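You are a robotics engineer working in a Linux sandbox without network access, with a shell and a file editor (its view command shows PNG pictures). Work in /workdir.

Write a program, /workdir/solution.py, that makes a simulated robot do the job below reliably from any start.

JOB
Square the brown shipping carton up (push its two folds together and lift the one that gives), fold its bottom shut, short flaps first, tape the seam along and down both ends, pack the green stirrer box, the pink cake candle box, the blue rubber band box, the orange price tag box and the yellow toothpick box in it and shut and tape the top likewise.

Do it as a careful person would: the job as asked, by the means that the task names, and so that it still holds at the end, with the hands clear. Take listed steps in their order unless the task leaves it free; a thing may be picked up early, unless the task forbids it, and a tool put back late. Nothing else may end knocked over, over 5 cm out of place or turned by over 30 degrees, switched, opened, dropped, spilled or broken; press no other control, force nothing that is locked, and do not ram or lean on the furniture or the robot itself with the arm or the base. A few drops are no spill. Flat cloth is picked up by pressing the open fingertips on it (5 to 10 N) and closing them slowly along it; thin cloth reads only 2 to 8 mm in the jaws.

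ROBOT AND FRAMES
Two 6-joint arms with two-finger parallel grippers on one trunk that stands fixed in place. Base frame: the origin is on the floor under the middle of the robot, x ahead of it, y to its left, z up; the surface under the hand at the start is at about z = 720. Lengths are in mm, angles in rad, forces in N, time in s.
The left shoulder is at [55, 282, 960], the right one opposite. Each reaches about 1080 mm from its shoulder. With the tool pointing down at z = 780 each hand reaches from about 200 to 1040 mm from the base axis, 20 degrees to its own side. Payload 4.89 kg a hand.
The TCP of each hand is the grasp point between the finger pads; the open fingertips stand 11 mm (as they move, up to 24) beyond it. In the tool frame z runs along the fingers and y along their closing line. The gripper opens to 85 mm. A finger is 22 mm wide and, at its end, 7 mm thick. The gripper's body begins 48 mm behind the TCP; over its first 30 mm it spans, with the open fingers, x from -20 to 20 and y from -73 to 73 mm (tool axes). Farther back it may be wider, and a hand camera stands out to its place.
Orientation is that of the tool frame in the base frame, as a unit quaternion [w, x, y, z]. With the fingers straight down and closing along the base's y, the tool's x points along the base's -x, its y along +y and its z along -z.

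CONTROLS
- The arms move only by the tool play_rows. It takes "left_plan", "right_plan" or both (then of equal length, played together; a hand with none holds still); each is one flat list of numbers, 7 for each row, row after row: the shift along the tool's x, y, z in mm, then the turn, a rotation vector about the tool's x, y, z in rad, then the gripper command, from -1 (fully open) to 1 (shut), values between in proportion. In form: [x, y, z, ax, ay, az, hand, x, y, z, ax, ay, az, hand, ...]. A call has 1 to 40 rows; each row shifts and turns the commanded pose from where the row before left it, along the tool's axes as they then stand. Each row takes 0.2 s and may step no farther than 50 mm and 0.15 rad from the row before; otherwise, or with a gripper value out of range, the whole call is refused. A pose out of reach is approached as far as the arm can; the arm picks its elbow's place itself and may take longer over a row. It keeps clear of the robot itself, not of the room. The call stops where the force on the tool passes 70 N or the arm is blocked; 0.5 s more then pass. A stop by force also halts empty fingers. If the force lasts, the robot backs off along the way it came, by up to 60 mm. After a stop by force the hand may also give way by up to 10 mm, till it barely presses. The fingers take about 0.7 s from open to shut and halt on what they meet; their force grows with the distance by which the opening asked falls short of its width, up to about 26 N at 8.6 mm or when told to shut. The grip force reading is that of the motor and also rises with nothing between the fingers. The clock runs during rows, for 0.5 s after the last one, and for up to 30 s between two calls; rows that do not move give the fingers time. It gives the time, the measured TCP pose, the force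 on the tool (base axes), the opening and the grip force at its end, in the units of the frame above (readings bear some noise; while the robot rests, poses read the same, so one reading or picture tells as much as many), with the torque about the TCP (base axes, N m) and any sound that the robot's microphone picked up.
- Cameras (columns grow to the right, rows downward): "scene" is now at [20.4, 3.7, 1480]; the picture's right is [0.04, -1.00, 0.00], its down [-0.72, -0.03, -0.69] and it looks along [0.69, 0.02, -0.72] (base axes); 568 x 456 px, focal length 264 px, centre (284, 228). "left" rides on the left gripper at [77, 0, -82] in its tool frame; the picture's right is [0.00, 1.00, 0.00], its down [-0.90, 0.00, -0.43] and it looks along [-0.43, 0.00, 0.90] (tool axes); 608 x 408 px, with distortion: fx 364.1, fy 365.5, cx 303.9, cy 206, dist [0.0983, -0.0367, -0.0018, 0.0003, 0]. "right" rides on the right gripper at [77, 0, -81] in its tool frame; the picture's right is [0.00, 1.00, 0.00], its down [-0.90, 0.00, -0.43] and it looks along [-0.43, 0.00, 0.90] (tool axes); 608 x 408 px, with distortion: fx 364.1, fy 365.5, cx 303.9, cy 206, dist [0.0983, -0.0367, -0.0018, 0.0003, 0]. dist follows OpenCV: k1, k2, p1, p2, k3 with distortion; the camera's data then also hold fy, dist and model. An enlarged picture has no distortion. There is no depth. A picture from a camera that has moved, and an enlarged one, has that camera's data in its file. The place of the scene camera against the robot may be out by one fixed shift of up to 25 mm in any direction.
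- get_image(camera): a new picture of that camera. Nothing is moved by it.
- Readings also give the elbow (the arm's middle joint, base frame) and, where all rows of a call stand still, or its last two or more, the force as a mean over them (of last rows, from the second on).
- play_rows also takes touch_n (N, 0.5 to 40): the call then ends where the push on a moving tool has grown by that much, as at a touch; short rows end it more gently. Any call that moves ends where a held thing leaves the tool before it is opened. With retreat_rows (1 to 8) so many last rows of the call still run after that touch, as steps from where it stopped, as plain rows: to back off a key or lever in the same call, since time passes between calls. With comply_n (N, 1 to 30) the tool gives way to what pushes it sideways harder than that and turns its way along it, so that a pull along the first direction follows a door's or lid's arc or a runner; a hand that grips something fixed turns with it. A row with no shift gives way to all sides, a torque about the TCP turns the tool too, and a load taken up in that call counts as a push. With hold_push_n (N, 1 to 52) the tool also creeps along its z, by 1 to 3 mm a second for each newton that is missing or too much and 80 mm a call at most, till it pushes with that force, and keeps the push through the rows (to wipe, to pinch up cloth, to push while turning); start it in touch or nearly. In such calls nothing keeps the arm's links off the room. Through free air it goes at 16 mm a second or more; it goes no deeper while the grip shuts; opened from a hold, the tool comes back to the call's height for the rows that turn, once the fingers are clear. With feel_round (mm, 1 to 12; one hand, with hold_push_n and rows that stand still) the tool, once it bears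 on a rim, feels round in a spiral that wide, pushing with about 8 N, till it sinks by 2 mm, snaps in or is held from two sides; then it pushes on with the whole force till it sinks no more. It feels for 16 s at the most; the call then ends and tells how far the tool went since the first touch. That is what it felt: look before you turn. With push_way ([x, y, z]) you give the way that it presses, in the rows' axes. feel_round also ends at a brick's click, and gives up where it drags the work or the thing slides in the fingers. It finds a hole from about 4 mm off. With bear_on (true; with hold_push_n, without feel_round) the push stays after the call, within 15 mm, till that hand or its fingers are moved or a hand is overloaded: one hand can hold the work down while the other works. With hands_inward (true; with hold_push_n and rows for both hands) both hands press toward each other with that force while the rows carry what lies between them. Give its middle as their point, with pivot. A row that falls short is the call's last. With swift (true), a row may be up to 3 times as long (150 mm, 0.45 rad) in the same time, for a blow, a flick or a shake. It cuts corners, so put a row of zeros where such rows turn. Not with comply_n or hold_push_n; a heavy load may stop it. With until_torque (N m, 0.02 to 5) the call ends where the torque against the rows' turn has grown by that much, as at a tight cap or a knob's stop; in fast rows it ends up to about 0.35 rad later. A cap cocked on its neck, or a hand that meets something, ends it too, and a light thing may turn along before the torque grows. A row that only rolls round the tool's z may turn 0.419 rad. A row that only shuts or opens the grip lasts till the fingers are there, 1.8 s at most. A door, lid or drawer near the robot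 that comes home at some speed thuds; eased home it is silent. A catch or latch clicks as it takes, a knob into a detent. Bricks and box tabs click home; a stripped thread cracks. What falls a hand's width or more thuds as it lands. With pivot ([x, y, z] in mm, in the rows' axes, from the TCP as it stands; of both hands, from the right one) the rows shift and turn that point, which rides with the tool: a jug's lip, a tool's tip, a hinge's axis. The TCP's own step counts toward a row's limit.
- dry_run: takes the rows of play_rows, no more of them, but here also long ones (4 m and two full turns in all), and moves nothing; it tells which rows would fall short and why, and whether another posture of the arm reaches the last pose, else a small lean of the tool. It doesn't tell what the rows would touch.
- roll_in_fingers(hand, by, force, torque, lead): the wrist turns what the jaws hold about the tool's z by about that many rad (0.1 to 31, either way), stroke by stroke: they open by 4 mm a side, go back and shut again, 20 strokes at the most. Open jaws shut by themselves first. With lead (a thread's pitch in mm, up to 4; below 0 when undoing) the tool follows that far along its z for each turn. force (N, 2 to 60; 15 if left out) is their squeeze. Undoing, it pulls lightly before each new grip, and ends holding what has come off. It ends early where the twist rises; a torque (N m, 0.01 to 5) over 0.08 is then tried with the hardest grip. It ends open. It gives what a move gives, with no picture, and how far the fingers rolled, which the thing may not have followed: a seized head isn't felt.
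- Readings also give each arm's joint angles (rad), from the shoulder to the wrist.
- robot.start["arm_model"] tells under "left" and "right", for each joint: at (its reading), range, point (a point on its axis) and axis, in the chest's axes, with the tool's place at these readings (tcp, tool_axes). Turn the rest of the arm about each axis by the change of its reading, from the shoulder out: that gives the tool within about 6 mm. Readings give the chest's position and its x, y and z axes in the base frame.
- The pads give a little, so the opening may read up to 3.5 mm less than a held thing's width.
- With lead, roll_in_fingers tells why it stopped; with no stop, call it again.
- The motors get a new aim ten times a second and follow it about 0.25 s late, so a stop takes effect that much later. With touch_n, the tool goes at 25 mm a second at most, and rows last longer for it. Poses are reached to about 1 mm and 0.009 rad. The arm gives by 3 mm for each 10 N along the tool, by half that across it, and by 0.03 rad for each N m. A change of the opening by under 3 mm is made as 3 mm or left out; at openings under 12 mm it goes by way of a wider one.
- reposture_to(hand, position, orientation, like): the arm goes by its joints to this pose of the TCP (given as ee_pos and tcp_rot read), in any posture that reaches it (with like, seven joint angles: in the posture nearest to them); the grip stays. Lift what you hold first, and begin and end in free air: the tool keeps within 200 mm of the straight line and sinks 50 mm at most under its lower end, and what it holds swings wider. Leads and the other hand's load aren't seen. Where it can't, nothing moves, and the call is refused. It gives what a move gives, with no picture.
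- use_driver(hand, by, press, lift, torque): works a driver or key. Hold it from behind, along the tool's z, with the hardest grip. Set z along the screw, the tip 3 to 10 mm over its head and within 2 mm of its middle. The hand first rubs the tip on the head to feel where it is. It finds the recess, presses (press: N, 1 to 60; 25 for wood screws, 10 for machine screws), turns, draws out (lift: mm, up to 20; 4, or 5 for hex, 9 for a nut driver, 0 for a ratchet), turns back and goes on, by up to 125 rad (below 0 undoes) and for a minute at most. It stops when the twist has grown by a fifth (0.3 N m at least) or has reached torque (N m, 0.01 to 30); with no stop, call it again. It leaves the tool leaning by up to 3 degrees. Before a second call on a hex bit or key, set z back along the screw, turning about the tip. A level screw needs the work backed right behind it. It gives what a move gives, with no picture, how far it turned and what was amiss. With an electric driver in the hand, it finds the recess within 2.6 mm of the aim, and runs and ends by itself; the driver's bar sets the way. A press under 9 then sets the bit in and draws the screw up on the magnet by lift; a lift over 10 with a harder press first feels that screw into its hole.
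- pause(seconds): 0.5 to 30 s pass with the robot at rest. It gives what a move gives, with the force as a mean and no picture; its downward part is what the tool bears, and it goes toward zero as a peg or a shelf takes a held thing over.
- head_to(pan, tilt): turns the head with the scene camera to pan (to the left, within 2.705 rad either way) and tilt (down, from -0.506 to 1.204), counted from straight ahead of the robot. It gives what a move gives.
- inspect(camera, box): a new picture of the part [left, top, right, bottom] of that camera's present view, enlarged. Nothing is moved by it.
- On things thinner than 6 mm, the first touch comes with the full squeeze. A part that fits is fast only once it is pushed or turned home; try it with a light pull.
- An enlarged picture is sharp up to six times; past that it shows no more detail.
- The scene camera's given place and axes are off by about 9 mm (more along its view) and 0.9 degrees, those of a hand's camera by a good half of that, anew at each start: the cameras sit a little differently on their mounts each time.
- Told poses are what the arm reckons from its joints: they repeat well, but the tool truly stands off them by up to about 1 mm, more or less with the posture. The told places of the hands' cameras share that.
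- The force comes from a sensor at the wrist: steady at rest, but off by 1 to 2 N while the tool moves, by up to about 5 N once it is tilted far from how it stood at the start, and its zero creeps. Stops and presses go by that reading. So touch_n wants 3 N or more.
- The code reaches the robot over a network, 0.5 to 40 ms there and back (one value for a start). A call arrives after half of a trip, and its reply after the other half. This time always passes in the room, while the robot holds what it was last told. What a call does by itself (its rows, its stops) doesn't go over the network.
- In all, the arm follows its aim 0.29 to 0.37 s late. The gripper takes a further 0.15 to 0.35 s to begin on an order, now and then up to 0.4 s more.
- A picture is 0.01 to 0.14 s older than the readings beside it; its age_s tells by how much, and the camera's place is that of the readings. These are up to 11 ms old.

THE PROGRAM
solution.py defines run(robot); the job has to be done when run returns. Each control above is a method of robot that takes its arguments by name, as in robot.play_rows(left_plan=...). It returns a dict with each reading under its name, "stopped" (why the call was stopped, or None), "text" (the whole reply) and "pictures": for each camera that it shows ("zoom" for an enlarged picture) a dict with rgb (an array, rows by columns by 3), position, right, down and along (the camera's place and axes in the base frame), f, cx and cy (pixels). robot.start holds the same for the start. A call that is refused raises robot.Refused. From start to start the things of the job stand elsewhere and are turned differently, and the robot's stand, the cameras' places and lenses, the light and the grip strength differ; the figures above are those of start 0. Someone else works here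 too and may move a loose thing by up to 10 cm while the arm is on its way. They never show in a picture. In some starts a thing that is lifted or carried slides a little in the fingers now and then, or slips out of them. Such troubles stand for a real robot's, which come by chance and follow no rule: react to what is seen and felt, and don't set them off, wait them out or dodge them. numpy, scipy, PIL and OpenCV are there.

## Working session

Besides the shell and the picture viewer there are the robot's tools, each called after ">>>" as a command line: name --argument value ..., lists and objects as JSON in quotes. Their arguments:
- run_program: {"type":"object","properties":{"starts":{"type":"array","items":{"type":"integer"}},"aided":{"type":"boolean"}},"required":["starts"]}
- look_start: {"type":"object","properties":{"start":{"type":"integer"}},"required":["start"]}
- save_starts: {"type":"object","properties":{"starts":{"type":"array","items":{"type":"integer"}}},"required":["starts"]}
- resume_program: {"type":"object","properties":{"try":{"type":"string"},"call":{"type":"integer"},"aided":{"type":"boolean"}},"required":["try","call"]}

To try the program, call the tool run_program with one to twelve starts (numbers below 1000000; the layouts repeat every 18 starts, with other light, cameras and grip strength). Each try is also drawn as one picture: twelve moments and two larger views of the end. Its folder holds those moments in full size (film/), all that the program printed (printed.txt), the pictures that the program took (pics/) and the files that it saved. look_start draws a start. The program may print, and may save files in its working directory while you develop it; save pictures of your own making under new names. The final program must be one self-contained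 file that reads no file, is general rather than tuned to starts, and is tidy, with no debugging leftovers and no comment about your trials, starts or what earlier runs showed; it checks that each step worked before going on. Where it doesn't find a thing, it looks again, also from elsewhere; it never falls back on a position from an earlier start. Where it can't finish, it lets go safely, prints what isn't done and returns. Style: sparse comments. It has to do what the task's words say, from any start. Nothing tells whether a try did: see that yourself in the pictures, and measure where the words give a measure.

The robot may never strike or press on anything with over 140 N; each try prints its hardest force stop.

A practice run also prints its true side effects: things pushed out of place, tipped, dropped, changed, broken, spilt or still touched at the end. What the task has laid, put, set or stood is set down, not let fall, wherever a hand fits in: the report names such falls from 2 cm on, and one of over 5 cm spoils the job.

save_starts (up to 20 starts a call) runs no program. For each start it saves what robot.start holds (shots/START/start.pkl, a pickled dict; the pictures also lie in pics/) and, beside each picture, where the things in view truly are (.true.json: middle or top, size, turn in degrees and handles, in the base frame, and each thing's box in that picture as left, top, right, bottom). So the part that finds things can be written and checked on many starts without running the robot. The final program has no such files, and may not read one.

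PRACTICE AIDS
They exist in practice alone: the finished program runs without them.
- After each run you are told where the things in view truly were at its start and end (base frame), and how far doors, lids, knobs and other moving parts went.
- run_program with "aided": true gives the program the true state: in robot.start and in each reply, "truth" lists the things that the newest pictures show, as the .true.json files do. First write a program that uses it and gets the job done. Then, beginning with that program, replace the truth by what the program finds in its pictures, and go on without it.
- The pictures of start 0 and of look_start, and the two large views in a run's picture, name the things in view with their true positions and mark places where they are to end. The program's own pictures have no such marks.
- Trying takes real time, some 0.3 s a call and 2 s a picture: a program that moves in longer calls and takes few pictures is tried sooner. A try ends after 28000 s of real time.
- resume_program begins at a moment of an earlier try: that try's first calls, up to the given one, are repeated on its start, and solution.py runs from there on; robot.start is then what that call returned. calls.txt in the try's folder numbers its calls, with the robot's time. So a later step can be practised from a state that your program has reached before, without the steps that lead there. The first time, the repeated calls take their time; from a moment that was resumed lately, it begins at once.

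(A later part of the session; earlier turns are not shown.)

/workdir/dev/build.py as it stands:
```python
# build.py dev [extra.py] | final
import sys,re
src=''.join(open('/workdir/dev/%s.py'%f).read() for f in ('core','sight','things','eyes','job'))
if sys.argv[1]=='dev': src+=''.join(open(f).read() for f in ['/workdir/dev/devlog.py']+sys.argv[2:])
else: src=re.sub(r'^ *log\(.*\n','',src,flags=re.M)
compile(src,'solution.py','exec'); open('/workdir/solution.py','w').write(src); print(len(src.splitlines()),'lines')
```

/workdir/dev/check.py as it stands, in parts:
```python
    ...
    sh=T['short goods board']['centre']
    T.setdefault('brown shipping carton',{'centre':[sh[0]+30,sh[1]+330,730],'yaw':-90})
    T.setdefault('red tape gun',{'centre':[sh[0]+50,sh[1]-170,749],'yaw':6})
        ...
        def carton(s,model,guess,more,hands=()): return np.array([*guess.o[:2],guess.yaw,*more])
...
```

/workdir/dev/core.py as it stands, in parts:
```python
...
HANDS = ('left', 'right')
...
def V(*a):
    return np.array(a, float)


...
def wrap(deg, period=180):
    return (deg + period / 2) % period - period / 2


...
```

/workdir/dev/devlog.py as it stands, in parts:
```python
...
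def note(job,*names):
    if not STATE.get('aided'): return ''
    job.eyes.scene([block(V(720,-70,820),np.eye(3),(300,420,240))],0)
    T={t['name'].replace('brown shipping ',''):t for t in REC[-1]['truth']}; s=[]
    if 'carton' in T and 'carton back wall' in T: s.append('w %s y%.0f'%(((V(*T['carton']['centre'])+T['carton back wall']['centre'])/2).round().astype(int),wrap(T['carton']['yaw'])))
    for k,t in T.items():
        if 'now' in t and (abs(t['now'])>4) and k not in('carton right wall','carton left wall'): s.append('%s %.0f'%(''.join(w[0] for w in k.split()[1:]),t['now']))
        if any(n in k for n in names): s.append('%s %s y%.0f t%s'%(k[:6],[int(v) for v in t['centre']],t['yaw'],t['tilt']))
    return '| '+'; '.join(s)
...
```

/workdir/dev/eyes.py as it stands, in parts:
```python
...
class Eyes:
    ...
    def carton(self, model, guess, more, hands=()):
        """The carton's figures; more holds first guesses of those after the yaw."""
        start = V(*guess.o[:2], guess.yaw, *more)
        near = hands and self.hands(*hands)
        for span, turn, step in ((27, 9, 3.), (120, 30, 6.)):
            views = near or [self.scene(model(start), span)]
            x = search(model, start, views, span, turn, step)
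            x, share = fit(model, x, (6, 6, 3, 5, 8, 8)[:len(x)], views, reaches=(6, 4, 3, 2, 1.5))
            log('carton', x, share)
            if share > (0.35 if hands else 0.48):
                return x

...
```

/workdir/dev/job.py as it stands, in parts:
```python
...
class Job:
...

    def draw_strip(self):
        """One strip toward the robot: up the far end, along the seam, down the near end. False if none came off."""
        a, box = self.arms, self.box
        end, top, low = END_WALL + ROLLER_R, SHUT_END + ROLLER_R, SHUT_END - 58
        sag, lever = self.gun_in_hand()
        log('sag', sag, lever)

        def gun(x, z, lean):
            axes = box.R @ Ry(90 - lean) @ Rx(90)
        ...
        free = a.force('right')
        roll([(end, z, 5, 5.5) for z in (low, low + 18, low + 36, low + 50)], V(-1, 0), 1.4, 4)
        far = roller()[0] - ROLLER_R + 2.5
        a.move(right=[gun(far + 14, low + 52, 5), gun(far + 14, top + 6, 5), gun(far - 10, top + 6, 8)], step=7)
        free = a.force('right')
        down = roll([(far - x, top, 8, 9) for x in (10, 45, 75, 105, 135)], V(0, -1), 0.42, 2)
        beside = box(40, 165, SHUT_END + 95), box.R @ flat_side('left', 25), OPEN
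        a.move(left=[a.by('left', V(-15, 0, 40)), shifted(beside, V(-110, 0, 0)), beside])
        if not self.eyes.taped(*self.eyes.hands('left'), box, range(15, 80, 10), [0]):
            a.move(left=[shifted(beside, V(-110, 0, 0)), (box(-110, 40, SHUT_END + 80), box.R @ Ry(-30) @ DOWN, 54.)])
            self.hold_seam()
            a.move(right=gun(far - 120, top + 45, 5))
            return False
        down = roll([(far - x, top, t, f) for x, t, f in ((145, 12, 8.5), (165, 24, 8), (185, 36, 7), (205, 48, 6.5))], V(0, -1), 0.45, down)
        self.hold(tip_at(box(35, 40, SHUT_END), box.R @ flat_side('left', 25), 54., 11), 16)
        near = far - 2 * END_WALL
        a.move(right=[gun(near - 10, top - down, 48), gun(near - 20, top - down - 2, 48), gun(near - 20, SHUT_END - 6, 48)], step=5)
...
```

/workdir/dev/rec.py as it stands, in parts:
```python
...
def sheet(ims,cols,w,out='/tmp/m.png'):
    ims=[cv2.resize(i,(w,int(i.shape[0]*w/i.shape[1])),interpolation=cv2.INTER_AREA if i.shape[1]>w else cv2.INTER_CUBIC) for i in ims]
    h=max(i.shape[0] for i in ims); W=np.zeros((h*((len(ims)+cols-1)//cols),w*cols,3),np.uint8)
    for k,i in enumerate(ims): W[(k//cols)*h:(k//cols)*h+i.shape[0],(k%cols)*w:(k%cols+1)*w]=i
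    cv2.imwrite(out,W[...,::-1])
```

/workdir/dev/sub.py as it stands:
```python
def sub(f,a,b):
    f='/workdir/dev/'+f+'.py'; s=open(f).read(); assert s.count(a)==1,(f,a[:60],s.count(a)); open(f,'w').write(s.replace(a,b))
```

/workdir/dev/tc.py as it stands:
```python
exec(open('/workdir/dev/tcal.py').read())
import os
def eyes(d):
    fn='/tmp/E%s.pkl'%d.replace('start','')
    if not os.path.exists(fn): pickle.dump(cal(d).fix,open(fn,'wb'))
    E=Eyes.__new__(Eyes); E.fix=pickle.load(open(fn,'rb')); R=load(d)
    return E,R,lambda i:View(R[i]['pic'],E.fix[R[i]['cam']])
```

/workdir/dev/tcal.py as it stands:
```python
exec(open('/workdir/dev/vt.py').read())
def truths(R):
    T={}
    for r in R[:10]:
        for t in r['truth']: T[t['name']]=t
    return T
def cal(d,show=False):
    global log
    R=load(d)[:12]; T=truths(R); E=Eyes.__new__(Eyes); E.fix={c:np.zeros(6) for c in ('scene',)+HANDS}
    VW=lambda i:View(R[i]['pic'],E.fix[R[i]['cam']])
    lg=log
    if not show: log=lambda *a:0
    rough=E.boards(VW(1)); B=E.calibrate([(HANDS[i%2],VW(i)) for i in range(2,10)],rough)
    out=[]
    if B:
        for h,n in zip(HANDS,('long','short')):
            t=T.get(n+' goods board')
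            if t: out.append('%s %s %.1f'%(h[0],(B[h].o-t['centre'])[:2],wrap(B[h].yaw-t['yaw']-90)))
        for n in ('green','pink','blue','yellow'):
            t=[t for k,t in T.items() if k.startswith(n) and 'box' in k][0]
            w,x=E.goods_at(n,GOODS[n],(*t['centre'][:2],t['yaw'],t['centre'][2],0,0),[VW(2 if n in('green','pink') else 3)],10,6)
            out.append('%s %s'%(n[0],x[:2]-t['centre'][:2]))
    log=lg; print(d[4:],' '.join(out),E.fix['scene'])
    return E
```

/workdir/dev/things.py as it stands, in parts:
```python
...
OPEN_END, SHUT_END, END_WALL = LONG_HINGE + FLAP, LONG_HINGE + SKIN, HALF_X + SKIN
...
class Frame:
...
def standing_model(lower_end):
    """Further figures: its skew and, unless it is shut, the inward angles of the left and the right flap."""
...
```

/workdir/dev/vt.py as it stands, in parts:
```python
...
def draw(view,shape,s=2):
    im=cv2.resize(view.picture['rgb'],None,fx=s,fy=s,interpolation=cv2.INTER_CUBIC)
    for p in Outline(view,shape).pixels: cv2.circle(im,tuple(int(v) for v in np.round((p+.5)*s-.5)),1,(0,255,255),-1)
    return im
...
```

```bash
cd /workdir; cat > /tmp/t.py <<'E'
exec(open('/workdir/dev/tc.py').read())
ims=[]
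for s in (1,3,9,4,12):
    E,R,VW=eyes('028_start%d'%s); print('==',s)
    for i,r in enumerate(R):
        if r['cam']=='left' and 'carton' in r['tag']:
            T={t['name'].replace('brown shipping ',''):t for k in (i-1,i,i+1,i+2) for t in R[k]['truth']}
            o=(V(*T['carton']['centre'])+T['carton back wall']['centre'])/2; yaw=wrap(T['carton']['yaw']); m=standing_model(OPEN_END if o[2]>800 else SHUT_END)
            E.hands=lambda *h:[VW(i),VW(i+1)]; lg=log; log=lambda *a:print('  ',(a[1]-np.r_[o[:2],yaw,0]),'%.2f'%a[2],end='')
            x=E.carton(m,Frame(o+V(-6,4,0),yaw+1),(0,),HANDS); 
            E.hands=lambda *h:[VW(i+1)]; x=E.carton(m,Frame(o+V(-6,4,0),yaw+1),(0,),HANDS); log=lg; print()
            if s==1: ims+=[draw(VW(k),m(np.r_[o[:2],yaw,0])) for k in (i,i+1)]
        if s==1 and r['cam']=='left' and 'draw_strip' in r['tag']: ims.append(r['pic']['rgb'])
sheet(ims,3,420)
E
python3 /tmp/t.py
```

```text
== 1
   [-0.9  0.8 -0.5  0.1] 0.38   [ 0.1  0.8 -0.4 -2.9] 0.53
   [ 2.5 -0.4 -0.3  2.7] 0.43   [-0.9  0.2  0.2  2.9] 0.54
== 3
   [-1.4  2.7  0.8 -1.2] 0.37   [-0.5  2.8 -0.4 -2.8] 0.46
   [ 2.5  1.6 -0.5  1.6] 0.40   [-0.4  3.1 -0.6  2.7] 0.52
== 9
   [-1.   0.5 -0.2 -0.7] 0.49   [-1.1  0.9 -0.3 -3. ] 0.67
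   [ 3.1 -0.2  0.1  1.1] 0.54   [-1.1  0.   0.1  3.1] 0.65
== 4
   [-0.8  1.5  0.4 -0.3] 0.51   [-1.8  1.9  0.2 -0.9] 0.62
== 12
   [-1.5  2.4  0.8 -1.2] 0.40   [-0.7  3.2  0.1 -1.4] 0.52
```

View /tmp/m.png

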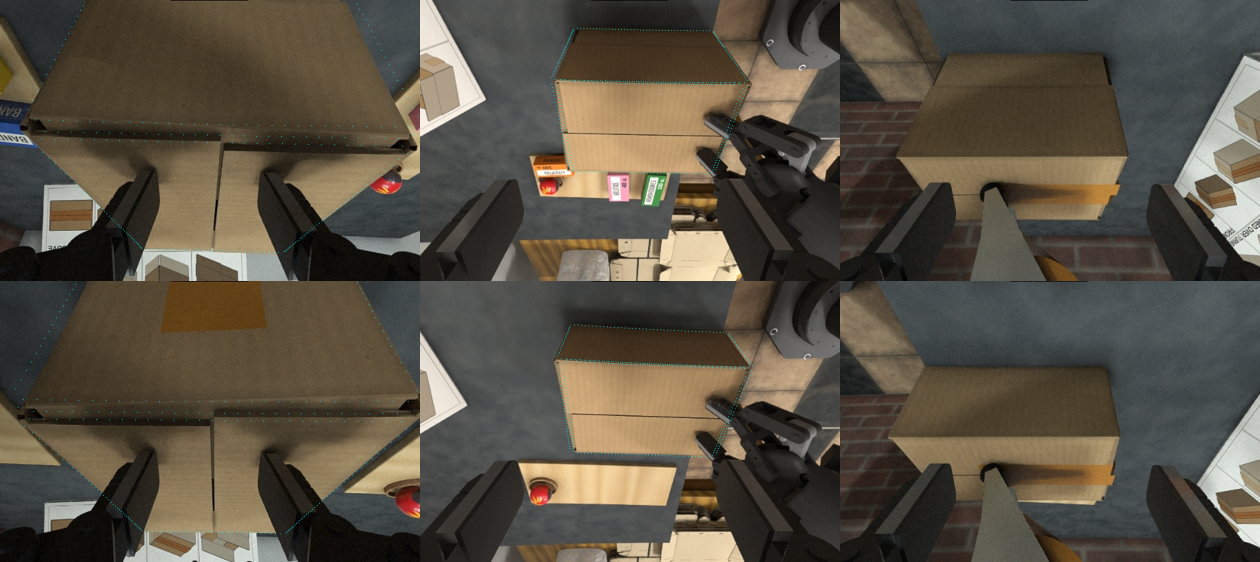

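```bash
cd /workdir; python3 - <<'E'
exec(open('/workdir/dev/sub.py').read())
sub('eyes',"(0.35 if hands else 0.48)","(0.28 if hands else 0.48)")
sub('job',"range(15, 80, 10)","range(35, 100, 10)")
E
python3 dev/build.py dev; python3 dev/check.py 0
```

```text
1389 lines
== 0 edge 551 t 404: 
```

>>> run_program --starts '[110,130,149,168,187,206,226,245,264,283,302,321]' --aided true

```text
start 110: the program ran to its end; ended at 633 s after 418 calls; force stops 0; side effects: none; picture: runs/029_start110/film.png
truly, at the start (base frame, mm): brown shipping carton middle [763.0, 9.0, 722.0], turned -90.0 degrees; green stirrer box middle [623.0, 222.0, 747.0], turned -94.0 degrees; brown shipping carton inside top [718.0, 9.0, 793.0], turned -90.0 degrees; pink cake candle box middle [708.0, 219.0, 745.0], turned -88.0 degrees; blue rubber band box middle [718.0, -304.0, 749.0], turned -91.0 degrees; orange price tag box middle [862.0, 269.0, 746.0], turned 177.0 degrees; yellow toothpick box middle [628.0, -307.0, 747.0], turned -85.0 degrees; short goods board middle [676.0, -306.0, 726.0], turned -88.0 degrees; brown shipping carton right bottom flap middle [680.0, -166.0, 724.0], turned to -0.0 degrees (shut 90.0, open 0.0); brown shipping carton back bottom flap middle [676.0, -131.0, 731.0], turned to 0.0 degrees (shut 90.0, open 0.0); long goods board middle [748.0, 217.0, 730.0], turned -92.0 degrees; brown shipping carton back wall middle [762.0, -131.0, 731.0], turned to 178.0 degrees (shut 90.0, open 0.0); rubber ball middle [873.0, 212.0, 754.0], turned -92.0 degrees; brown shipping carton back top flap middle [849.0, -131.0, 731.0], turned to 0.0 degrees (shut 90.0, open 0.0); brown shipping carton front bottom flap middle [676.0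, 9.0, 722.0], turned to 0.0 degrees (shut 90.0, open 0.0); red tape gun middle [760.0, -473.0, 749.0], turned 10.0 degrees
truly, at the end (base frame, mm): brown shipping carton middle [693.0, 16.0, 773.0], turned -2.0 degrees; brown shipping carton front top flap middle [692.0, -20.0, 824.0], turned to 90.3 degrees (shut 90.0, open 0.0); long goods board middle [748.0, 217.0, 730.0], turned -92.0 degrees; short goods board middle [676.0, -306.0, 726.0], turned -88.0 degrees; brown shipping carton left top flap middle [623.0, -52.0, 820.0], turned to 90.0 degrees (shut 90.0, open 0.0); red tape gun middle [771.0, -493.0, 749.0], turned -7.0 degrees; brown shipping carton right top flap middle [765.0, -60.0, 820.0], turned to 90.0 degrees (shut 90.0, open 0.0); rubber ball middle [873.0, 212.0, 754.0], turned -92.0 degrees; brown shipping carton back top flap middle [696.0, -92.0, 823.0], turned to 90.2 degrees (shut 90.0, open 0.0); brown shipping carton front bottom flap middle [692.0, -19.0, 722.0], turned to 89.5 degrees (shut 90.0, open 0.0); brown shipping carton left wall middle [587.0, -52.0, 773.0], turned to 87.3 degrees (shut 90.0, open 0.0); brown shipping carton right wall middle [801.0, -59.0, 773.0], turned to 87.3 degrees (shut 90.0, open 0.0); brown shipping carton back wall middle [695.0, -127.0, 772.0], turned to 92.7 degrees (shut 90.0, open 0.0); brown shipping carton left bottom flap middle [623.0, -51.0, 726.0], turned to 89.6 degrees (shut 90.0, open 0.0); brown shipping carton back bottom flap middle [696.0, -91.0, 722.0], turned to 89.6 degrees (shut 90.0, open 0.0)
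truly, parts that move: brown shipping carton right bottom flap turns from 90 (shut) to 0 (open) degrees: -0 at the start, -0 to 90.7 on the way, 89.6 at the end; brown shipping carton back bottom flap turns from 90 (shut) to 0 (open) degrees: 0 at the start, 0 to 90.3 on the way, 89.6 at the end; brown shipping carton back wall turns from 90 (shut) to 0 (open) degrees: 178 at the start, 45.9 to 178 on the way, 92.7 at the end; brown shipping carton back top flap turns from 90 (shut) to 0 (open) degrees: 0 at the start, -97.9 to 90.4 on the way, 90.2 at the end; brown shipping carton front bottom flap turns from 90 (shut) to 0 (open) degrees: 0 at the start, 0 to 90 on the way, 89.5 at the end; brown shipping carton left bottom flap turns from 90 (shut) to 0 (open) degrees: 0 at the start, 0 to 91.5 on the way, 89.6 at the end; brown shipping carton left wall turns from 90 (shut) to 0 (open) degrees: 2 at the start, 2 to 134.1 on the way, 87.3 at the end; brown shipping carton left top flap turns from 90 (shut) to 0 (open) degrees: 0 at the start, 0 to 92.7 on the way, 90 at the end
The carton is packed, shut and taped.

start 130: the program ran to its end; ended at 137 s after 96 calls; force stops 0; side effects: none; picture: runs/029_start130/film.png
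truly, at the start (base frame, mm): brown shipping carton middle [849.0, -99.0, 722.0], turned -93.0 degrees; green stirrer box middle [709.0, 123.0, 747.0], turned -94.0 degrees; brown shipping carton inside top [805.0, -96.0, 793.0], turned -93.0 degrees; pink cake candle box middle [794.0, 120.0, 745.0], turned -88.0 degrees; blue rubber band box middle [828.0, -400.0, 749.0], turned -95.0 degrees; orange price tag box middle [875.0, 71.0, 746.0], turned -115.0 degrees; yellow toothpick box middle [739.0, -396.0, 747.0], turned -89.0 degrees; long goods board middle [834.0, 118.0, 730.0], turned -92.0 degrees; brown shipping carton left bottom flap middle [769.0, -59.0, 728.0], turned to 0.0 degrees (shut 90.0, open 0.0); brown shipping carton right bottom flap middle [756.0, -269.0, 724.0], turned to -0.0 degrees (shut 90.0, open 0.0); brown shipping carton front bottom flap middle [763.0, -94.0, 722.0], turned to 0.0 degrees (shut 90.0, open 0.0); brown shipping carton back bottom flap middle [754.0, -234.0, 731.0], turned to 0.0 degrees (shut 90.0, open 0.0); short goods board middle [787.0, -398.0, 726.0], turned -92.0 degrees; brown shipping carton left wall middle [851.0, -64.0, 728.0], turned to 2.0 degrees (shut 90.0, open 0.0); rubber ball middle [959.0, 114.0, 754.0], turned -92.0 degrees
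truly, at the end (base frame, mm): brown shipping carton middle [750.0, -48.0, 841.0], turned -179.0 degrees; green stirrer box middle [709.0, 123.0, 747.0], turned -94.0 degrees; brown shipping carton inside top [751.0, -119.0, 886.0], turned -179.0 degrees; pink cake candle box middle [794.0, 120.0, 745.0], turned -88.0 degrees; blue rubber band box middle [828.0, -400.0, 749.0], turned -95.0 degrees; orange price tag box middle [875.0, 71.0, 746.0], turned -115.0 degrees; yellow toothpick box middle [739.0, -396.0, 747.0], turned -89.0 degrees; brown shipping carton right bottom flap middle [643.0, -121.0, 924.0], turned to 0.1 degrees (shut 90.0, open 0.0); brown shipping carton left bottom flap middle [857.0, -118.0, 924.0], turned to 0.0 degrees (shut 90.0, open 0.0); brown shipping carton right wall middle [643.0, -121.0, 841.0], turned to 88.9 degrees (shut 90.0, open 0.0); brown shipping carton back bottom flap middle [750.0, -191.0, 928.0], turned to 0.0 degrees (shut 90.0, open 0.0); brown shipping carton front bottom flap middle [750.0, -48.0, 928.0], turned to 0.1 degrees (shut 90.0, open 0.0); brown shipping carton left wall middle [857.0, -118.0, 841.0], turned to 88.9 degrees (shut 90.0, open 0.0); brown shipping carton back wall middle [750.0, -191.0, 841.0], turned to 91.1 degrees (shut 90.0, open 0.0); brown shipping carton back top flap middle [750.0, -191.0, 755.0], turned to 0.0 degrees (shut 90.0, open 0.0); brown shipping carton left top flap middle [857.0, -118.0, 759.0], turned to 0.0 degrees (shut 90.0, open 0.0)
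truly, parts that move: brown shipping carton left bottom flap turns from 90 (shut) to 0 (open) degrees: 0 at the start, 0 to 0 on the way, 0 at the end; brown shipping carton right bottom flap turns from 90 (shut) to 0 (open) degrees: -0 at the start, -0 to 0.1 on the way, 0.1 at the end; brown shipping carton front bottom flap turns from 90 (shut) to 0 (open) degrees: 0 at the start, 0 to 0.1 on the way, 0.1 at the end; brown shipping carton back bottom flap turns from 90 (shut) to 0 (open) degrees: 0 at the start, 0 to 0 on the way, 0 at the end; brown shipping carton left wall turns from 90 (shut) to 0 (open) degrees: 2 at the start, 2 to 132.6 on the way, 88.9 at the end; brown shipping carton back wall turns from 90 (shut) to 0 (open) degrees: 178 at the start, 47.4 to 178 on the way, 91.1 at the end; brown shipping carton right top flap turns from 90 (shut) to 0 (open) degrees: -0 at the start, -0 to 0.1 on the way, 0.1 at the end; brown shipping carton back top flap turns from 90 (shut) to 0 (open) degrees: 0 at the start, 0 to 0 on the way, 0 at the end
While letting go: the right hand fell short of its aim
While letting go: the left hand fell short of its aim
Stopped, because the right hand fell short of its aim. Not done: shut the bottom, tape the bottom, turn it over, pack the goods, shut the top, tape the top.

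start 149: the program ran to its end; ended at 118 s after 78 calls; force stops 0; side effects: none; picture: runs/029_start149/film.png
truly, at the start (base frame, mm): brown shipping carton middle [754.0, 24.0, 722.0], turned -88.0 degrees; green stirrer box middle [675.0, 222.0, 747.0], turned -92.0 degrees; brown shipping carton inside top [710.0, 22.0, 793.0], turned -88.0 degrees; pink cake candle box middle [760.0, 222.0, 745.0], turned -86.0 degrees; blue rubber band box middle [753.0, -305.0, 749.0], turned -96.0 degrees; orange price tag box middle [842.0, 222.0, 746.0], turned -93.0 degrees; yellow toothpick box middle [663.0, -301.0, 747.0], turned -90.0 degrees; short goods board middle [711.0, -303.0, 726.0], turned -93.0 degrees; red tape gun middle [810.0, -473.0, 749.0], turned 10.0 degrees; brown shipping carton right bottom flap middle [677.0, -154.0, 724.0], turned to -0.0 degrees (shut 90.0, open 0.0); brown shipping carton right wall middle [760.0, -151.0, 724.0], turned to 2.0 degrees (shut 90.0, open 0.0); brown shipping carton back bottom flap middle [672.0, -119.0, 731.0], turned to 0.0 degrees (shut 90.0, open 0.0); brown shipping carton back wall middle [759.0, -116.0, 731.0], turned to 178.0 degrees (shut 90.0, open 0.0); brown shipping carton right top flap middle [842.0, -148.0, 724.0], turned to -0.0 degrees (shut 90.0, open 0.0); brown shipping carton back top flap middle [845.0, -113.0, 731.0], turned to 0.0 degrees (shut 90.0, open 0.0); brown shipping carton left bottom flap middle [671.0, 56.0, 728.0], turned to 0.0 degrees (shut 90.0, open 0.0)
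truly, at the end (base frame, mm): brown shipping carton middle [639.0, -138.0, 854.0], turned 91.0 degrees; green stirrer box middle [675.0, 222.0, 747.0], turned -92.0 degrees; pink cake candle box middle [760.0, 222.0, 745.0], turned -86.0 degrees; blue rubber band box middle [753.0, -305.0, 749.0], turned -96.0 degrees; orange price tag box middle [842.0, 222.0, 746.0], turned -93.0 degrees; yellow toothpick box middle [663.0, -301.0, 747.0], turned -90.0 degrees; brown shipping carton front top flap middle [725.0, -136.0, 854.0], turned to 0.1 degrees (shut 90.0, open 0.0); brown shipping carton left top flap middle [723.0, -216.0, 787.0], turned to 0.0 degrees (shut 90.0, open 0.0); brown shipping carton left wall middle [640.0, -217.0, 787.0], turned to 66.9 degrees (shut 90.0, open 0.0); brown shipping carton front bottom flap middle [553.0, -140.0, 854.0], turned to 0.2 degrees (shut 90.0, open 0.0); brown shipping carton left bottom flap middle [558.0, -219.0, 787.0], turned to 0.0 degrees (shut 90.0, open 0.0); brown shipping carton right top flap middle [719.0, -2.0, 789.0], turned to 0.0 degrees (shut 90.0, open 0.0); short goods board middle [711.0, -303.0, 726.0], turned -93.0 degrees; brown shipping carton right wall middle [637.0, -4.0, 789.0], turned to 66.9 degrees (shut 90.0, open 0.0); long goods board middle [800.0, 222.0, 730.0], turned -90.0 degrees; brown shipping carton right bottom flap middle [554.0, -5.0, 789.0], turned to -0.0 degrees (shut 90.0, open 0.0)
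truly, parts that move: brown shipping carton right bottom flap turns from 90 (shut) to 0 (open) degrees: -0 at the start, -0 to -0 on the way, -0 at the end; brown shipping carton right wall turns from 90 (shut) to 0 (open) degrees: 2 at the start, 2 to 115.4 on the way, 66.9 at the end; brown shipping carton back bottom flap turns from 90 (shut) to 0 (open) degrees: 0 at the start, -0.1 to 0 on the way, -0.1 at the end; brown shipping carton back wall turns from 90 (shut) to 0 (open) degrees: 178 at the start, 64.7 to 178 on the way, 113.1 at the end; brown shipping carton right top flap turns from 90 (shut) to 0 (open) degrees: -0 at the start, -0 to -0 on the way, 0 at the end; brown shipping carton back top flap turns from 90 (shut) to 0 (open) degrees: 0 at the start, -0.1 to 0 on the way, -0.1 at the end; brown shipping carton left bottom flap turns from 90 (shut) to 0 (open) degrees: 0 at the start, 0 to 0 on the way, 0 at the end; brown shipping carton left wall turns from 90 (shut) to 0 (open) degrees: 2 at the start, 2 to 115.4 on the way, 66.9 at the end
Stopped, because the carton is not to be seen as it should be. Not done: square the carton up, stand it bottom up, shut the bottom, tape the bottom, turn it over, pack the goods, shut the top, tape the top.

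start 168: the program ran to its end; ended at 491 s after 323 calls; force stops 0; side effects: none; picture: runs/029_start168/film.png
truly, at the start (base frame, mm): brown shipping carton middle [703.0, -7.0, 722.0], turned -96.0 degrees; green stirrer box middle [615.0, 234.0, 747.0], turned 109.0 degrees; brown shipping carton inside top [659.0, -2.0, 793.0], turned -96.0 degrees; pink cake candle box middle [697.0, 256.0, 745.0], turned -86.0 degrees; blue rubber band box middle [747.0, -319.0, 749.0], turned -90.0 degrees; orange price tag box middle [774.0, 188.0, 746.0], turned 87.0 degrees; yellow toothpick box middle [657.0, -324.0, 747.0], turned -84.0 degrees; short goods board middle [705.0, -321.0, 726.0], turned -87.0 degrees; brown shipping carton right wall middle [683.0, -181.0, 724.0], turned to 2.0 degrees (shut 90.0, open 0.0); red tape gun middle [760.0, -473.0, 749.0], turned 10.0 degrees; brown shipping carton right bottom flap middle [601.0, -172.0, 724.0], turned to -0.0 degrees (shut 90.0, open 0.0); brown shipping carton left bottom flap middle [625.0, 37.0, 728.0], turned to 0.0 degrees (shut 90.0, open 0.0); brown shipping carton right top flap middle [765.0, -190.0, 724.0], turned to -0.0 degrees (shut 90.0, open 0.0); brown shipping carton back wall middle [687.0, -146.0, 731.0], turned to 178.0 degrees (shut 90.0, open 0.0); brown shipping carton back bottom flap middle [601.0, -136.0, 731.0], turned to 0.0 degrees (shut 90.0, open 0.0); brown shipping carton back top flap middle [773.0, -156.0, 731.0], turned to 0.0 degrees (shut 90.0, open 0.0)
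truly, at the end (base frame, mm): brown shipping carton middle [685.0, 7.0, 772.0], turned -2.0 degrees; green stirrer box middle [734.0, -67.0, 742.0], turned 88.0 degrees; brown shipping carton inside top [683.0, -65.0, 728.0], turned -2.0 degrees; pink cake candle box middle [640.0, -65.0, 740.0], turned -92.0 degrees; blue rubber band box middle [730.0, -68.0, 774.0], turned -92.0 degrees; orange price tag box middle [639.0, -65.0, 767.0], turned 88.0 degrees; yellow toothpick box middle [657.0, -324.0, 747.0], turned -84.0 degrees; brown shipping carton front top flap middle [686.0, 33.0, 847.0], turned to -47.8 degrees (shut 90.0, open 0.0); brown shipping carton back top flap middle [686.0, -163.0, 847.0], turned to -47.5 degrees (shut 90.0, open 0.0); short goods board middle [705.0, -321.0, 726.0], turned -87.0 degrees; brown shipping carton left top flap middle [579.0, -62.0, 855.0], turned to 0.0 degrees (shut 90.0, open 0.0); brown shipping carton back wall middle [687.0, -137.0, 772.0], turned to 92.7 degrees (shut 90.0, open 0.0); long goods board middle [752.0, 211.0, 730.0], turned -86.0 degrees; brown shipping carton right top flap middle [792.0, -69.0, 855.0], turned to 0.3 degrees (shut 90.0, open 0.0); rubber ball middle [877.0, 219.0, 754.0], turned -86.0 degrees; red tape gun middle [766.0, -489.0, 749.0], turned -6.0 degrees
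truly, parts that move: brown shipping carton right wall turns from 90 (shut) to 0 (open) degrees: 2 at the start, 2 to 114.6 on the way, 87.3 at the end; brown shipping carton right bottom flap turns from 90 (shut) to 0 (open) degrees: -0 at the start, -0 to 90.5 on the way, 89.8 at the end; brown shipping carton left bottom flap turns from 90 (shut) to 0 (open) degrees: 0 at the start, 0 to 92.9 on the way, 89.8 at the end; brown shipping carton right top flap turns from 90 (shut) to 0 (open) degrees: -0 at the start, -0 to 0.3 on the way, 0.3 at the end; brown shipping carton back wall turns from 90 (shut) to 0 (open) degrees: 178 at the start, 46 to 178 on the way, 92.7 at the end; brown shipping carton back bottom flap turns from 90 (shut) to 0 (open) degrees: 0 at the start, 0 to 90.3 on the way, 90.1 at the end; brown shipping carton back top flap turns from 90 (shut) to 0 (open) degrees: 0 at the start, -95.7 to 3.4 on the way, -47.5 at the end; brown shipping carton left wall turns from 90 (shut) to 0 (open) degrees: 2 at the start, 2 to 134 on the way, 87.3 at the end
Stopped, because the yellow box could not be packed. Not done: pack the goods, shut the top, tape the top.

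start 187: the program ran to its end; ended at 486 s after 315 calls; force stops 0; side effects: none; picture: runs/029_start187/film.png
truly, at the start (base frame, mm): brown shipping carton middle [780.0, 2.0, 722.0], turned -90.0 degrees; green stirrer box middle [668.0, 237.0, 747.0], turned -95.0 degrees; brown shipping carton inside top [735.0, 2.0, 793.0], turned -90.0 degrees; pink cake candle box middle [753.0, 232.0, 745.0], turned -89.0 degrees; blue rubber band box middle [789.0, -304.0, 749.0], turned -86.0 degrees; orange price tag box middle [826.0, 173.0, 746.0], turned 111.0 degrees; yellow toothpick box middle [699.0, -315.0, 747.0], turned -80.0 degrees; brown shipping carton right bottom flap middle [698.0, -173.0, 724.0], turned to -0.0 degrees (shut 90.0, open 0.0); short goods board middle [747.0, -309.0, 726.0], turned -83.0 degrees; brown shipping carton back bottom flap middle [694.0, -138.0, 731.0], turned to 0.0 degrees (shut 90.0, open 0.0); brown shipping carton back wall middle [780.0, -138.0, 731.0], turned to 178.0 degrees (shut 90.0, open 0.0); long goods board middle [793.0, 229.0, 730.0], turned -93.0 degrees; brown shipping carton back top flap middle [866.0, -138.0, 731.0], turned to 0.0 degrees (shut 90.0, open 0.0); brown shipping carton left bottom flap middle [698.0, 37.0, 728.0], turned to 0.0 degrees (shut 90.0, open 0.0); red tape gun middle [803.0, -489.0, 749.0], turned 9.0 degrees; brown shipping carton front bottom flap middle [694.0, 2.0, 722.0], turned to 0.0 degrees (shut 90.0, open 0.0)
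truly, at the end (base frame, mm): brown shipping carton middle [698.0, 20.0, 772.0], turned -2.0 degrees; green stirrer box middle [744.0, -53.0, 742.0], turned -92.0 degrees; brown shipping carton inside top [696.0, -51.0, 728.0], turned -2.0 degrees; pink cake candle box middle [651.0, -56.0, 740.0], turned -92.0 degrees; blue rubber band box middle [789.0, -304.0, 749.0], turned -86.0 degrees; orange price tag box middle [826.0, 173.0, 746.0], turned 111.0 degrees; yellow toothpick box middle [699.0, -315.0, 747.0], turned -80.0 degrees; brown shipping carton front top flap middle [699.0, 47.0, 847.0], turned to -48.1 degrees (shut 90.0, open 0.0); brown shipping carton back top flap middle [698.0, -149.0, 847.0], turned to -46.8 degrees (shut 90.0, open 0.0); brown shipping carton left top flap middle [592.0, -48.0, 855.0], turned to 0.2 degrees (shut 90.0, open 0.0); brown shipping carton back wall middle [699.0, -123.0, 772.0], turned to 92.7 degrees (shut 90.0, open 0.0); short goods board middle [747.0, -309.0, 726.0], turned -83.0 degrees; brown shipping carton right top flap middle [806.0, -55.0, 855.0], turned to 0.1 degrees (shut 90.0, open 0.0); long goods board middle [793.0, 229.0, 730.0], turned -93.0 degrees; rubber ball middle [918.0, 222.0, 754.0], turned -93.0 degrees; brown shipping carton left wall middle [592.0, -48.0, 772.0], turned to 87.3 degrees (shut 90.0, open 0.0)
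truly, parts that move: brown shipping carton right bottom flap turns from 90 (shut) to 0 (open) degrees: -0 at the start, -0 to 91.4 on the way, 89.8 at the end; brown shipping carton back bottom flap turns from 90 (shut) to 0 (open) degrees: 0 at the start, 0 to 90.4 on the way, 90.1 at the end; brown shipping carton back wall turns from 90 (shut) to 0 (open) degrees: 178 at the start, 46.2 to 178 on the way, 92.7 at the end; brown shipping carton back top flap turns from 90 (shut) to 0 (open) degrees: 0 at the start, -94.8 to 3.5 on the way, -46.8 at the end; brown shipping carton left bottom flap turns from 90 (shut) to 0 (open) degrees: 0 at the start, 0 to 92.1 on the way, 89.8 at the end; brown shipping carton front bottom flap turns from 90 (shut) to 0 (open) degrees: 0 at the start, 0 to 90.3 on the way, 90.2 at the end; brown shipping carton left wall turns from 90 (shut) to 0 (open) degrees: 2 at the start, 2 to 133.8 on the way, 87.3 at the end; brown shipping carton right wall turns from 90 (shut) to 0 (open) degrees: 2 at the start, 2 to 133.8 on the way, 87.3 at the end
Stopped, because the blue box could not be packed. Not done: pack the goods, shut the top, tape the top.

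start 206: the program ran to its end; ended at 538 s after 351 calls; force stops 0; side effects: none; picture: runs/029_start206/film.png
truly, at the start (base frame, mm): brown shipping carton middle [812.0, -48.0, 722.0], turned -99.0 degrees; green stirrer box middle [661.0, 172.0, 747.0], turned -95.0 degrees; brown shipping carton inside top [768.0, -40.0, 793.0], turned -99.0 degrees; pink cake candle box middle [745.0, 168.0, 745.0], turned -89.0 degrees; blue rubber band box middle [816.0, -357.0, 749.0], turned -97.0 degrees; orange price tag box middle [826.0, 216.0, 746.0], turned 113.0 degrees; yellow toothpick box middle [726.0, -352.0, 747.0], turned -91.0 degrees; brown shipping carton right bottom flap middle [703.0, -207.0, 724.0], turned to -0.0 degrees (shut 90.0, open 0.0); brown shipping carton back bottom flap middle [704.0, -172.0, 731.0], turned to 0.0 degrees (shut 90.0, open 0.0); short goods board middle [774.0, -355.0, 726.0], turned -94.0 degrees; brown shipping carton right wall middle [784.0, -221.0, 724.0], turned to 2.0 degrees (shut 90.0, open 0.0); brown shipping carton back wall middle [789.0, -186.0, 731.0], turned to 178.0 degrees (shut 90.0, open 0.0); long goods board middle [785.0, 166.0, 730.0], turned -93.0 degrees; brown shipping carton right top flap middle [865.0, -233.0, 724.0], turned to -0.0 degrees (shut 90.0, open 0.0); brown shipping carton back top flap middle [875.0, -199.0, 731.0], turned to 0.0 degrees (shut 90.0, open 0.0); brown shipping carton left bottom flap middle [736.0, 0.0, 728.0], turned to 0.0 degrees (shut 90.0, open 0.0)
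truly, at the end (base frame, mm): brown shipping carton middle [700.0, -31.0, 772.0], turned -1.0 degrees; green stirrer box middle [749.0, -104.0, 742.0], turned -91.0 degrees; brown shipping carton inside top [698.0, -103.0, 728.0], turned -1.0 degrees; pink cake candle box middle [655.0, -102.0, 740.0], turned -91.0 degrees; blue rubber band box middle [747.0, -106.0, 774.0], turned -91.0 degrees; orange price tag box middle [655.0, -102.0, 767.0], turned 88.0 degrees; yellow toothpick box middle [727.0, -352.0, 747.0], turned -91.0 degrees; brown shipping carton back top flap middle [702.0, -201.0, 847.0], turned to -47.7 degrees (shut 90.0, open 0.0); brown shipping carton front top flap middle [700.0, -5.0, 847.0], turned to -48.4 degrees (shut 90.0, open 0.0); brown shipping carton left top flap middle [594.0, -101.0, 855.0], turned to 0.1 degrees (shut 90.0, open 0.0); brown shipping carton back wall middle [703.0, -175.0, 772.0], turned to 92.7 degrees (shut 90.0, open 0.0); short goods board middle [775.0, -355.0, 726.0], turned -94.0 degrees; long goods board middle [785.0, 166.0, 730.0], turned -93.0 degrees; brown shipping carton right top flap middle [808.0, -106.0, 855.0], turned to 0.1 degrees (shut 90.0, open 0.0); rubber ball middle [910.0, 160.0, 754.0], turned -93.0 degrees; red tape gun middle [797.0, -533.0, 749.0], turned -7.0 degrees
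truly, parts that move: brown shipping carton right bottom flap turns from 90 (shut) to 0 (open) degrees: -0 at the start, -0 to 91.4 on the way, 89.9 at the end; brown shipping carton back bottom flap turns from 90 (shut) to 0 (open) degrees: 0 at the start, 0 to 90.4 on the way, 90.1 at the end; brown shipping carton right wall turns from 90 (shut) to 0 (open) degrees: 2 at the start, 2 to 114.8 on the way, 87.3 at the end; brown shipping carton back wall turns from 90 (shut) to 0 (open) degrees: 178 at the start, 46.6 to 178 on the way, 92.7 at the end; brown shipping carton right top flap turns from 90 (shut) to 0 (open) degrees: -0 at the start, -0 to 0.1 on the way, 0.1 at the end; brown shipping carton back top flap turns from 90 (shut) to 0 (open) degrees: 0 at the start, -95.9 to 2.4 on the way, -47.7 at the end; brown shipping carton left bottom flap turns from 90 (shut) to 0 (open) degrees: 0 at the start, 0 to 91.6 on the way, 89.9 at the end; brown shipping carton front bottom flap turns from 90 (shut) to 0 (open) degrees: 0 at the start, 0 to 90.3 on the way, 90.2 at the end
Stopped, because the yellow box could not be packed. Not done: pack the goods, shut the top, tape the top.

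start 226: the program ran to its end; ended at 498 s after 328 calls; force stops 0; side effects: none; picture: runs/029_start226/film.png
truly, at the start (base frame, mm): brown shipping carton middle [731.0, 14.0, 722.0], turned -99.0 degrees; green stirrer box middle [626.0, 227.0, 747.0], turned -93.0 degrees; brown shipping carton inside top [687.0, 21.0, 793.0], turned -99.0 degrees; pink cake candle box middle [711.0, 225.0, 745.0], turned -87.0 degrees; blue rubber band box middle [735.0, -312.0, 749.0], turned -92.0 degrees; orange price tag box middle [793.0, 223.0, 746.0], turned -94.0 degrees; yellow toothpick box middle [645.0, -313.0, 747.0], turned -86.0 degrees; brown shipping carton right bottom flap middle [622.0, -146.0, 724.0], turned to -0.0 degrees (shut 90.0, open 0.0); short goods board middle [693.0, -313.0, 726.0], turned -89.0 degrees; brown shipping carton back bottom flap middle [624.0, -111.0, 731.0], turned to 0.0 degrees (shut 90.0, open 0.0); brown shipping carton right wall middle [703.0, -159.0, 724.0], turned to 2.0 degrees (shut 90.0, open 0.0); brown shipping carton back wall middle [709.0, -124.0, 731.0], turned to 178.0 degrees (shut 90.0, open 0.0); long goods board middle [751.0, 224.0, 730.0], turned -91.0 degrees; brown shipping carton right top flap middle [785.0, -172.0, 724.0], turned to -0.0 degrees (shut 90.0, open 0.0); brown shipping carton back top flap middle [794.0, -138.0, 731.0], turned to 0.0 degrees (shut 90.0, open 0.0); rubber ball middle [876.0, 221.0, 754.0], turned -91.0 degrees
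truly, at the end (base frame, mm): brown shipping carton middle [684.0, 15.0, 772.0], turned -1.0 degrees; green stirrer box middle [732.0, -57.0, 742.0], turned -92.0 degrees; brown shipping carton inside top [682.0, -57.0, 728.0], turned -1.0 degrees; pink cake candle box middle [638.0, -55.0, 740.0], turned -92.0 degrees; blue rubber band box middle [731.0, -61.0, 774.0], turned -92.0 degrees; orange price tag box middle [637.0, -55.0, 767.0], turned -92.0 degrees; yellow toothpick box middle [645.0, -313.0, 747.0], turned -86.0 degrees; brown shipping carton front top flap middle [685.0, 41.0, 847.0], turned to -48.1 degrees (shut 90.0, open 0.0); brown shipping carton back top flap middle [686.0, -155.0, 847.0], turned to -47.4 degrees (shut 90.0, open 0.0); short goods board middle [693.0, -313.0, 726.0], turned -89.0 degrees; brown shipping carton left top flap middle [579.0, -55.0, 855.0], turned to 0.1 degrees (shut 90.0, open 0.0); brown shipping carton back wall middle [687.0, -129.0, 772.0], turned to 92.7 degrees (shut 90.0, open 0.0); long goods board middle [751.0, 224.0, 730.0], turned -91.0 degrees; brown shipping carton right top flap middle [792.0, -60.0, 855.0], turned to 0.3 degrees (shut 90.0, open 0.0); rubber ball middle [876.0, 221.0, 754.0], turned -91.0 degrees; brown shipping carton left wall middle [579.0, -55.0, 772.0], turned to 87.3 degrees (shut 90.0, open 0.0)
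truly, parts that move: brown shipping carton right bottom flap turns from 90 (shut) to 0 (open) degrees: -0 at the start, -0 to 91.6 on the way, 89.8 at the end; brown shipping carton back bottom flap turns from 90 (shut) to 0 (open) degrees: 0 at the start, 0 to 90.4 on the way, 90.1 at the end; brown shipping carton right wall turns from 90 (shut) to 0 (open) degrees: 2 at the start, 2 to 115.5 on the way, 87.3 at the end; brown shipping carton back wall turns from 90 (shut) to 0 (open) degrees: 178 at the start, 46.1 to 178 on the way, 92.7 at the end; brown shipping carton right top flap turns from 90 (shut) to 0 (open) degrees: -0 at the start, -0 to 0.3 on the way, 0.3 at the end; brown shipping carton back top flap turns from 90 (shut) to 0 (open) degrees: 0 at the start, -95.2 to 2.1 on the way, -47.4 at the end; brown shipping carton left bottom flap turns from 90 (shut) to 0 (open) degrees: 0 at the start, 0 to 93 on the way, 89.8 at the end; brown shipping carton left wall turns from 90 (shut) to 0 (open) degrees: 2 at the start, 2 to 133.9 on the way, 87.3 at the end
Stopped, because the yellow box could not be packed. Not done: pack the goods, shut the top, tape the top.

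start 245: the program ran to its end; ended at 476 s after 320 calls; force stops 0; side effects: none; picture: runs/029_start245/film.png
truly, at the start (base frame, mm): brown shipping carton middle [780.0, 2.0, 722.0], turned -90.0 degrees; green stirrer box middle [672.0, 233.0, 747.0], turned -99.0 degrees; brown shipping carton inside top [735.0, 2.0, 793.0], turned -90.0 degrees; pink cake candle box middle [756.0, 223.0, 745.0], turned -93.0 degrees; blue rubber band box middle [810.0, -313.0, 749.0], turned -100.0 degrees; orange price tag box middle [861.0, 296.0, 744.0], turned -93.0 degrees; yellow toothpick box middle [721.0, -302.0, 747.0], turned -94.0 degrees; brown shipping carton back bottom flap middle [694.0, -138.0, 731.0], turned to 0.0 degrees (shut 90.0, open 0.0); long goods board middle [796.0, 218.0, 730.0], turned -97.0 degrees; short goods board middle [768.0, -308.0, 726.0], turned -97.0 degrees; brown shipping carton back wall middle [780.0, -138.0, 731.0], turned to 178.0 degrees (shut 90.0, open 0.0); brown shipping carton front bottom flap middle [694.0, 2.0, 722.0], turned to 0.0 degrees (shut 90.0, open 0.0); brown shipping carton left bottom flap middle [698.0, 37.0, 728.0], turned to 0.0 degrees (shut 90.0, open 0.0); rubber ball middle [920.0, 204.0, 754.0], turned -97.0 degrees; brown shipping carton back top flap middle [866.0, -138.0, 731.0], turned to 0.0 degrees (shut 90.0, open 0.0); brown shipping carton left wall middle [780.0, 37.0, 728.0], turned to 2.0 degrees (shut 90.0, open 0.0)
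truly, at the end (base frame, mm): brown shipping carton middle [699.0, 17.0, 772.0], turned -2.0 degrees; green stirrer box middle [746.0, -55.0, 742.0], turned -92.0 degrees; brown shipping carton inside top [696.0, -55.0, 728.0], turned -2.0 degrees; pink cake candle box middle [653.0, -52.0, 740.0], turned -92.0 degrees; blue rubber band box middle [746.0, -57.0, 774.0], turned -92.0 degrees; orange price tag box middle [654.0, -54.0, 767.0], turned -91.0 degrees; yellow toothpick box middle [721.0, -302.0, 747.0], turned -94.0 degrees; brown shipping carton front top flap middle [700.0, 43.0, 847.0], turned to -48.2 degrees (shut 90.0, open 0.0); brown shipping carton back top flap middle [699.0, -153.0, 847.0], turned to -47.2 degrees (shut 90.0, open 0.0); brown shipping carton left top flap middle [593.0, -51.0, 855.0], turned to 0.1 degrees (shut 90.0, open 0.0); brown shipping carton back wall middle [700.0, -127.0, 772.0], turned to 92.7 degrees (shut 90.0, open 0.0); short goods board middle [768.0, -308.0, 726.0], turned -97.0 degrees; brown shipping carton right top flap middle [806.0, -59.0, 855.0], turned to 0.1 degrees (shut 90.0, open 0.0); long goods board middle [796.0, 218.0, 730.0], turned -97.0 degrees; rubber ball middle [920.0, 204.0, 754.0], turned -97.0 degrees; brown shipping carton left wall middle [593.0, -51.0, 772.0], turned to 87.3 degrees (shut 90.0, open 0.0)
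truly, parts that move: brown shipping carton back bottom flap turns from 90 (shut) to 0 (open) degrees: 0 at the start, 0 to 90.4 on the way, 90.1 at the end; brown shipping carton back wall turns from 90 (shut) to 0 (open) degrees: 178 at the start, 47 to 178 on the way, 92.7 at the end; brown shipping carton front bottom flap turns from 90 (shut) to 0 (open) degrees: 0 at the start, 0 to 90.3 on the way, 90.2 at the end; brown shipping carton left bottom flap turns from 90 (shut) to 0 (open) degrees: 0 at the start, 0 to 91.7 on the way, 89.9 at the end; brown shipping carton back top flap turns from 90 (shut) to 0 (open) degrees: 0 at the start, -94.8 to 3.4 on the way, -47.2 at the end; brown shipping carton left wall turns from 90 (shut) to 0 (open) degrees: 2 at the start, 2 to 133 on the way, 87.3 at the end; brown shipping carton right bottom flap turns from 90 (shut) to 0 (open) degrees: -0 at the start, -0 to 92.1 on the way, 89.9 at the end; brown shipping carton left top flap turns from 90 (shut) to 0 (open) degrees: 0 at the start, 0 to 0.1 on the way, 0.1 at the end
Stopped, because the yellow box could not be packed. Not done: pack the goods, shut the top, tape the top.

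start 264: the program ran to its end; ended at 640 s after 427 calls; force stops 0; side effects: none; picture: runs/029_start264/film.png
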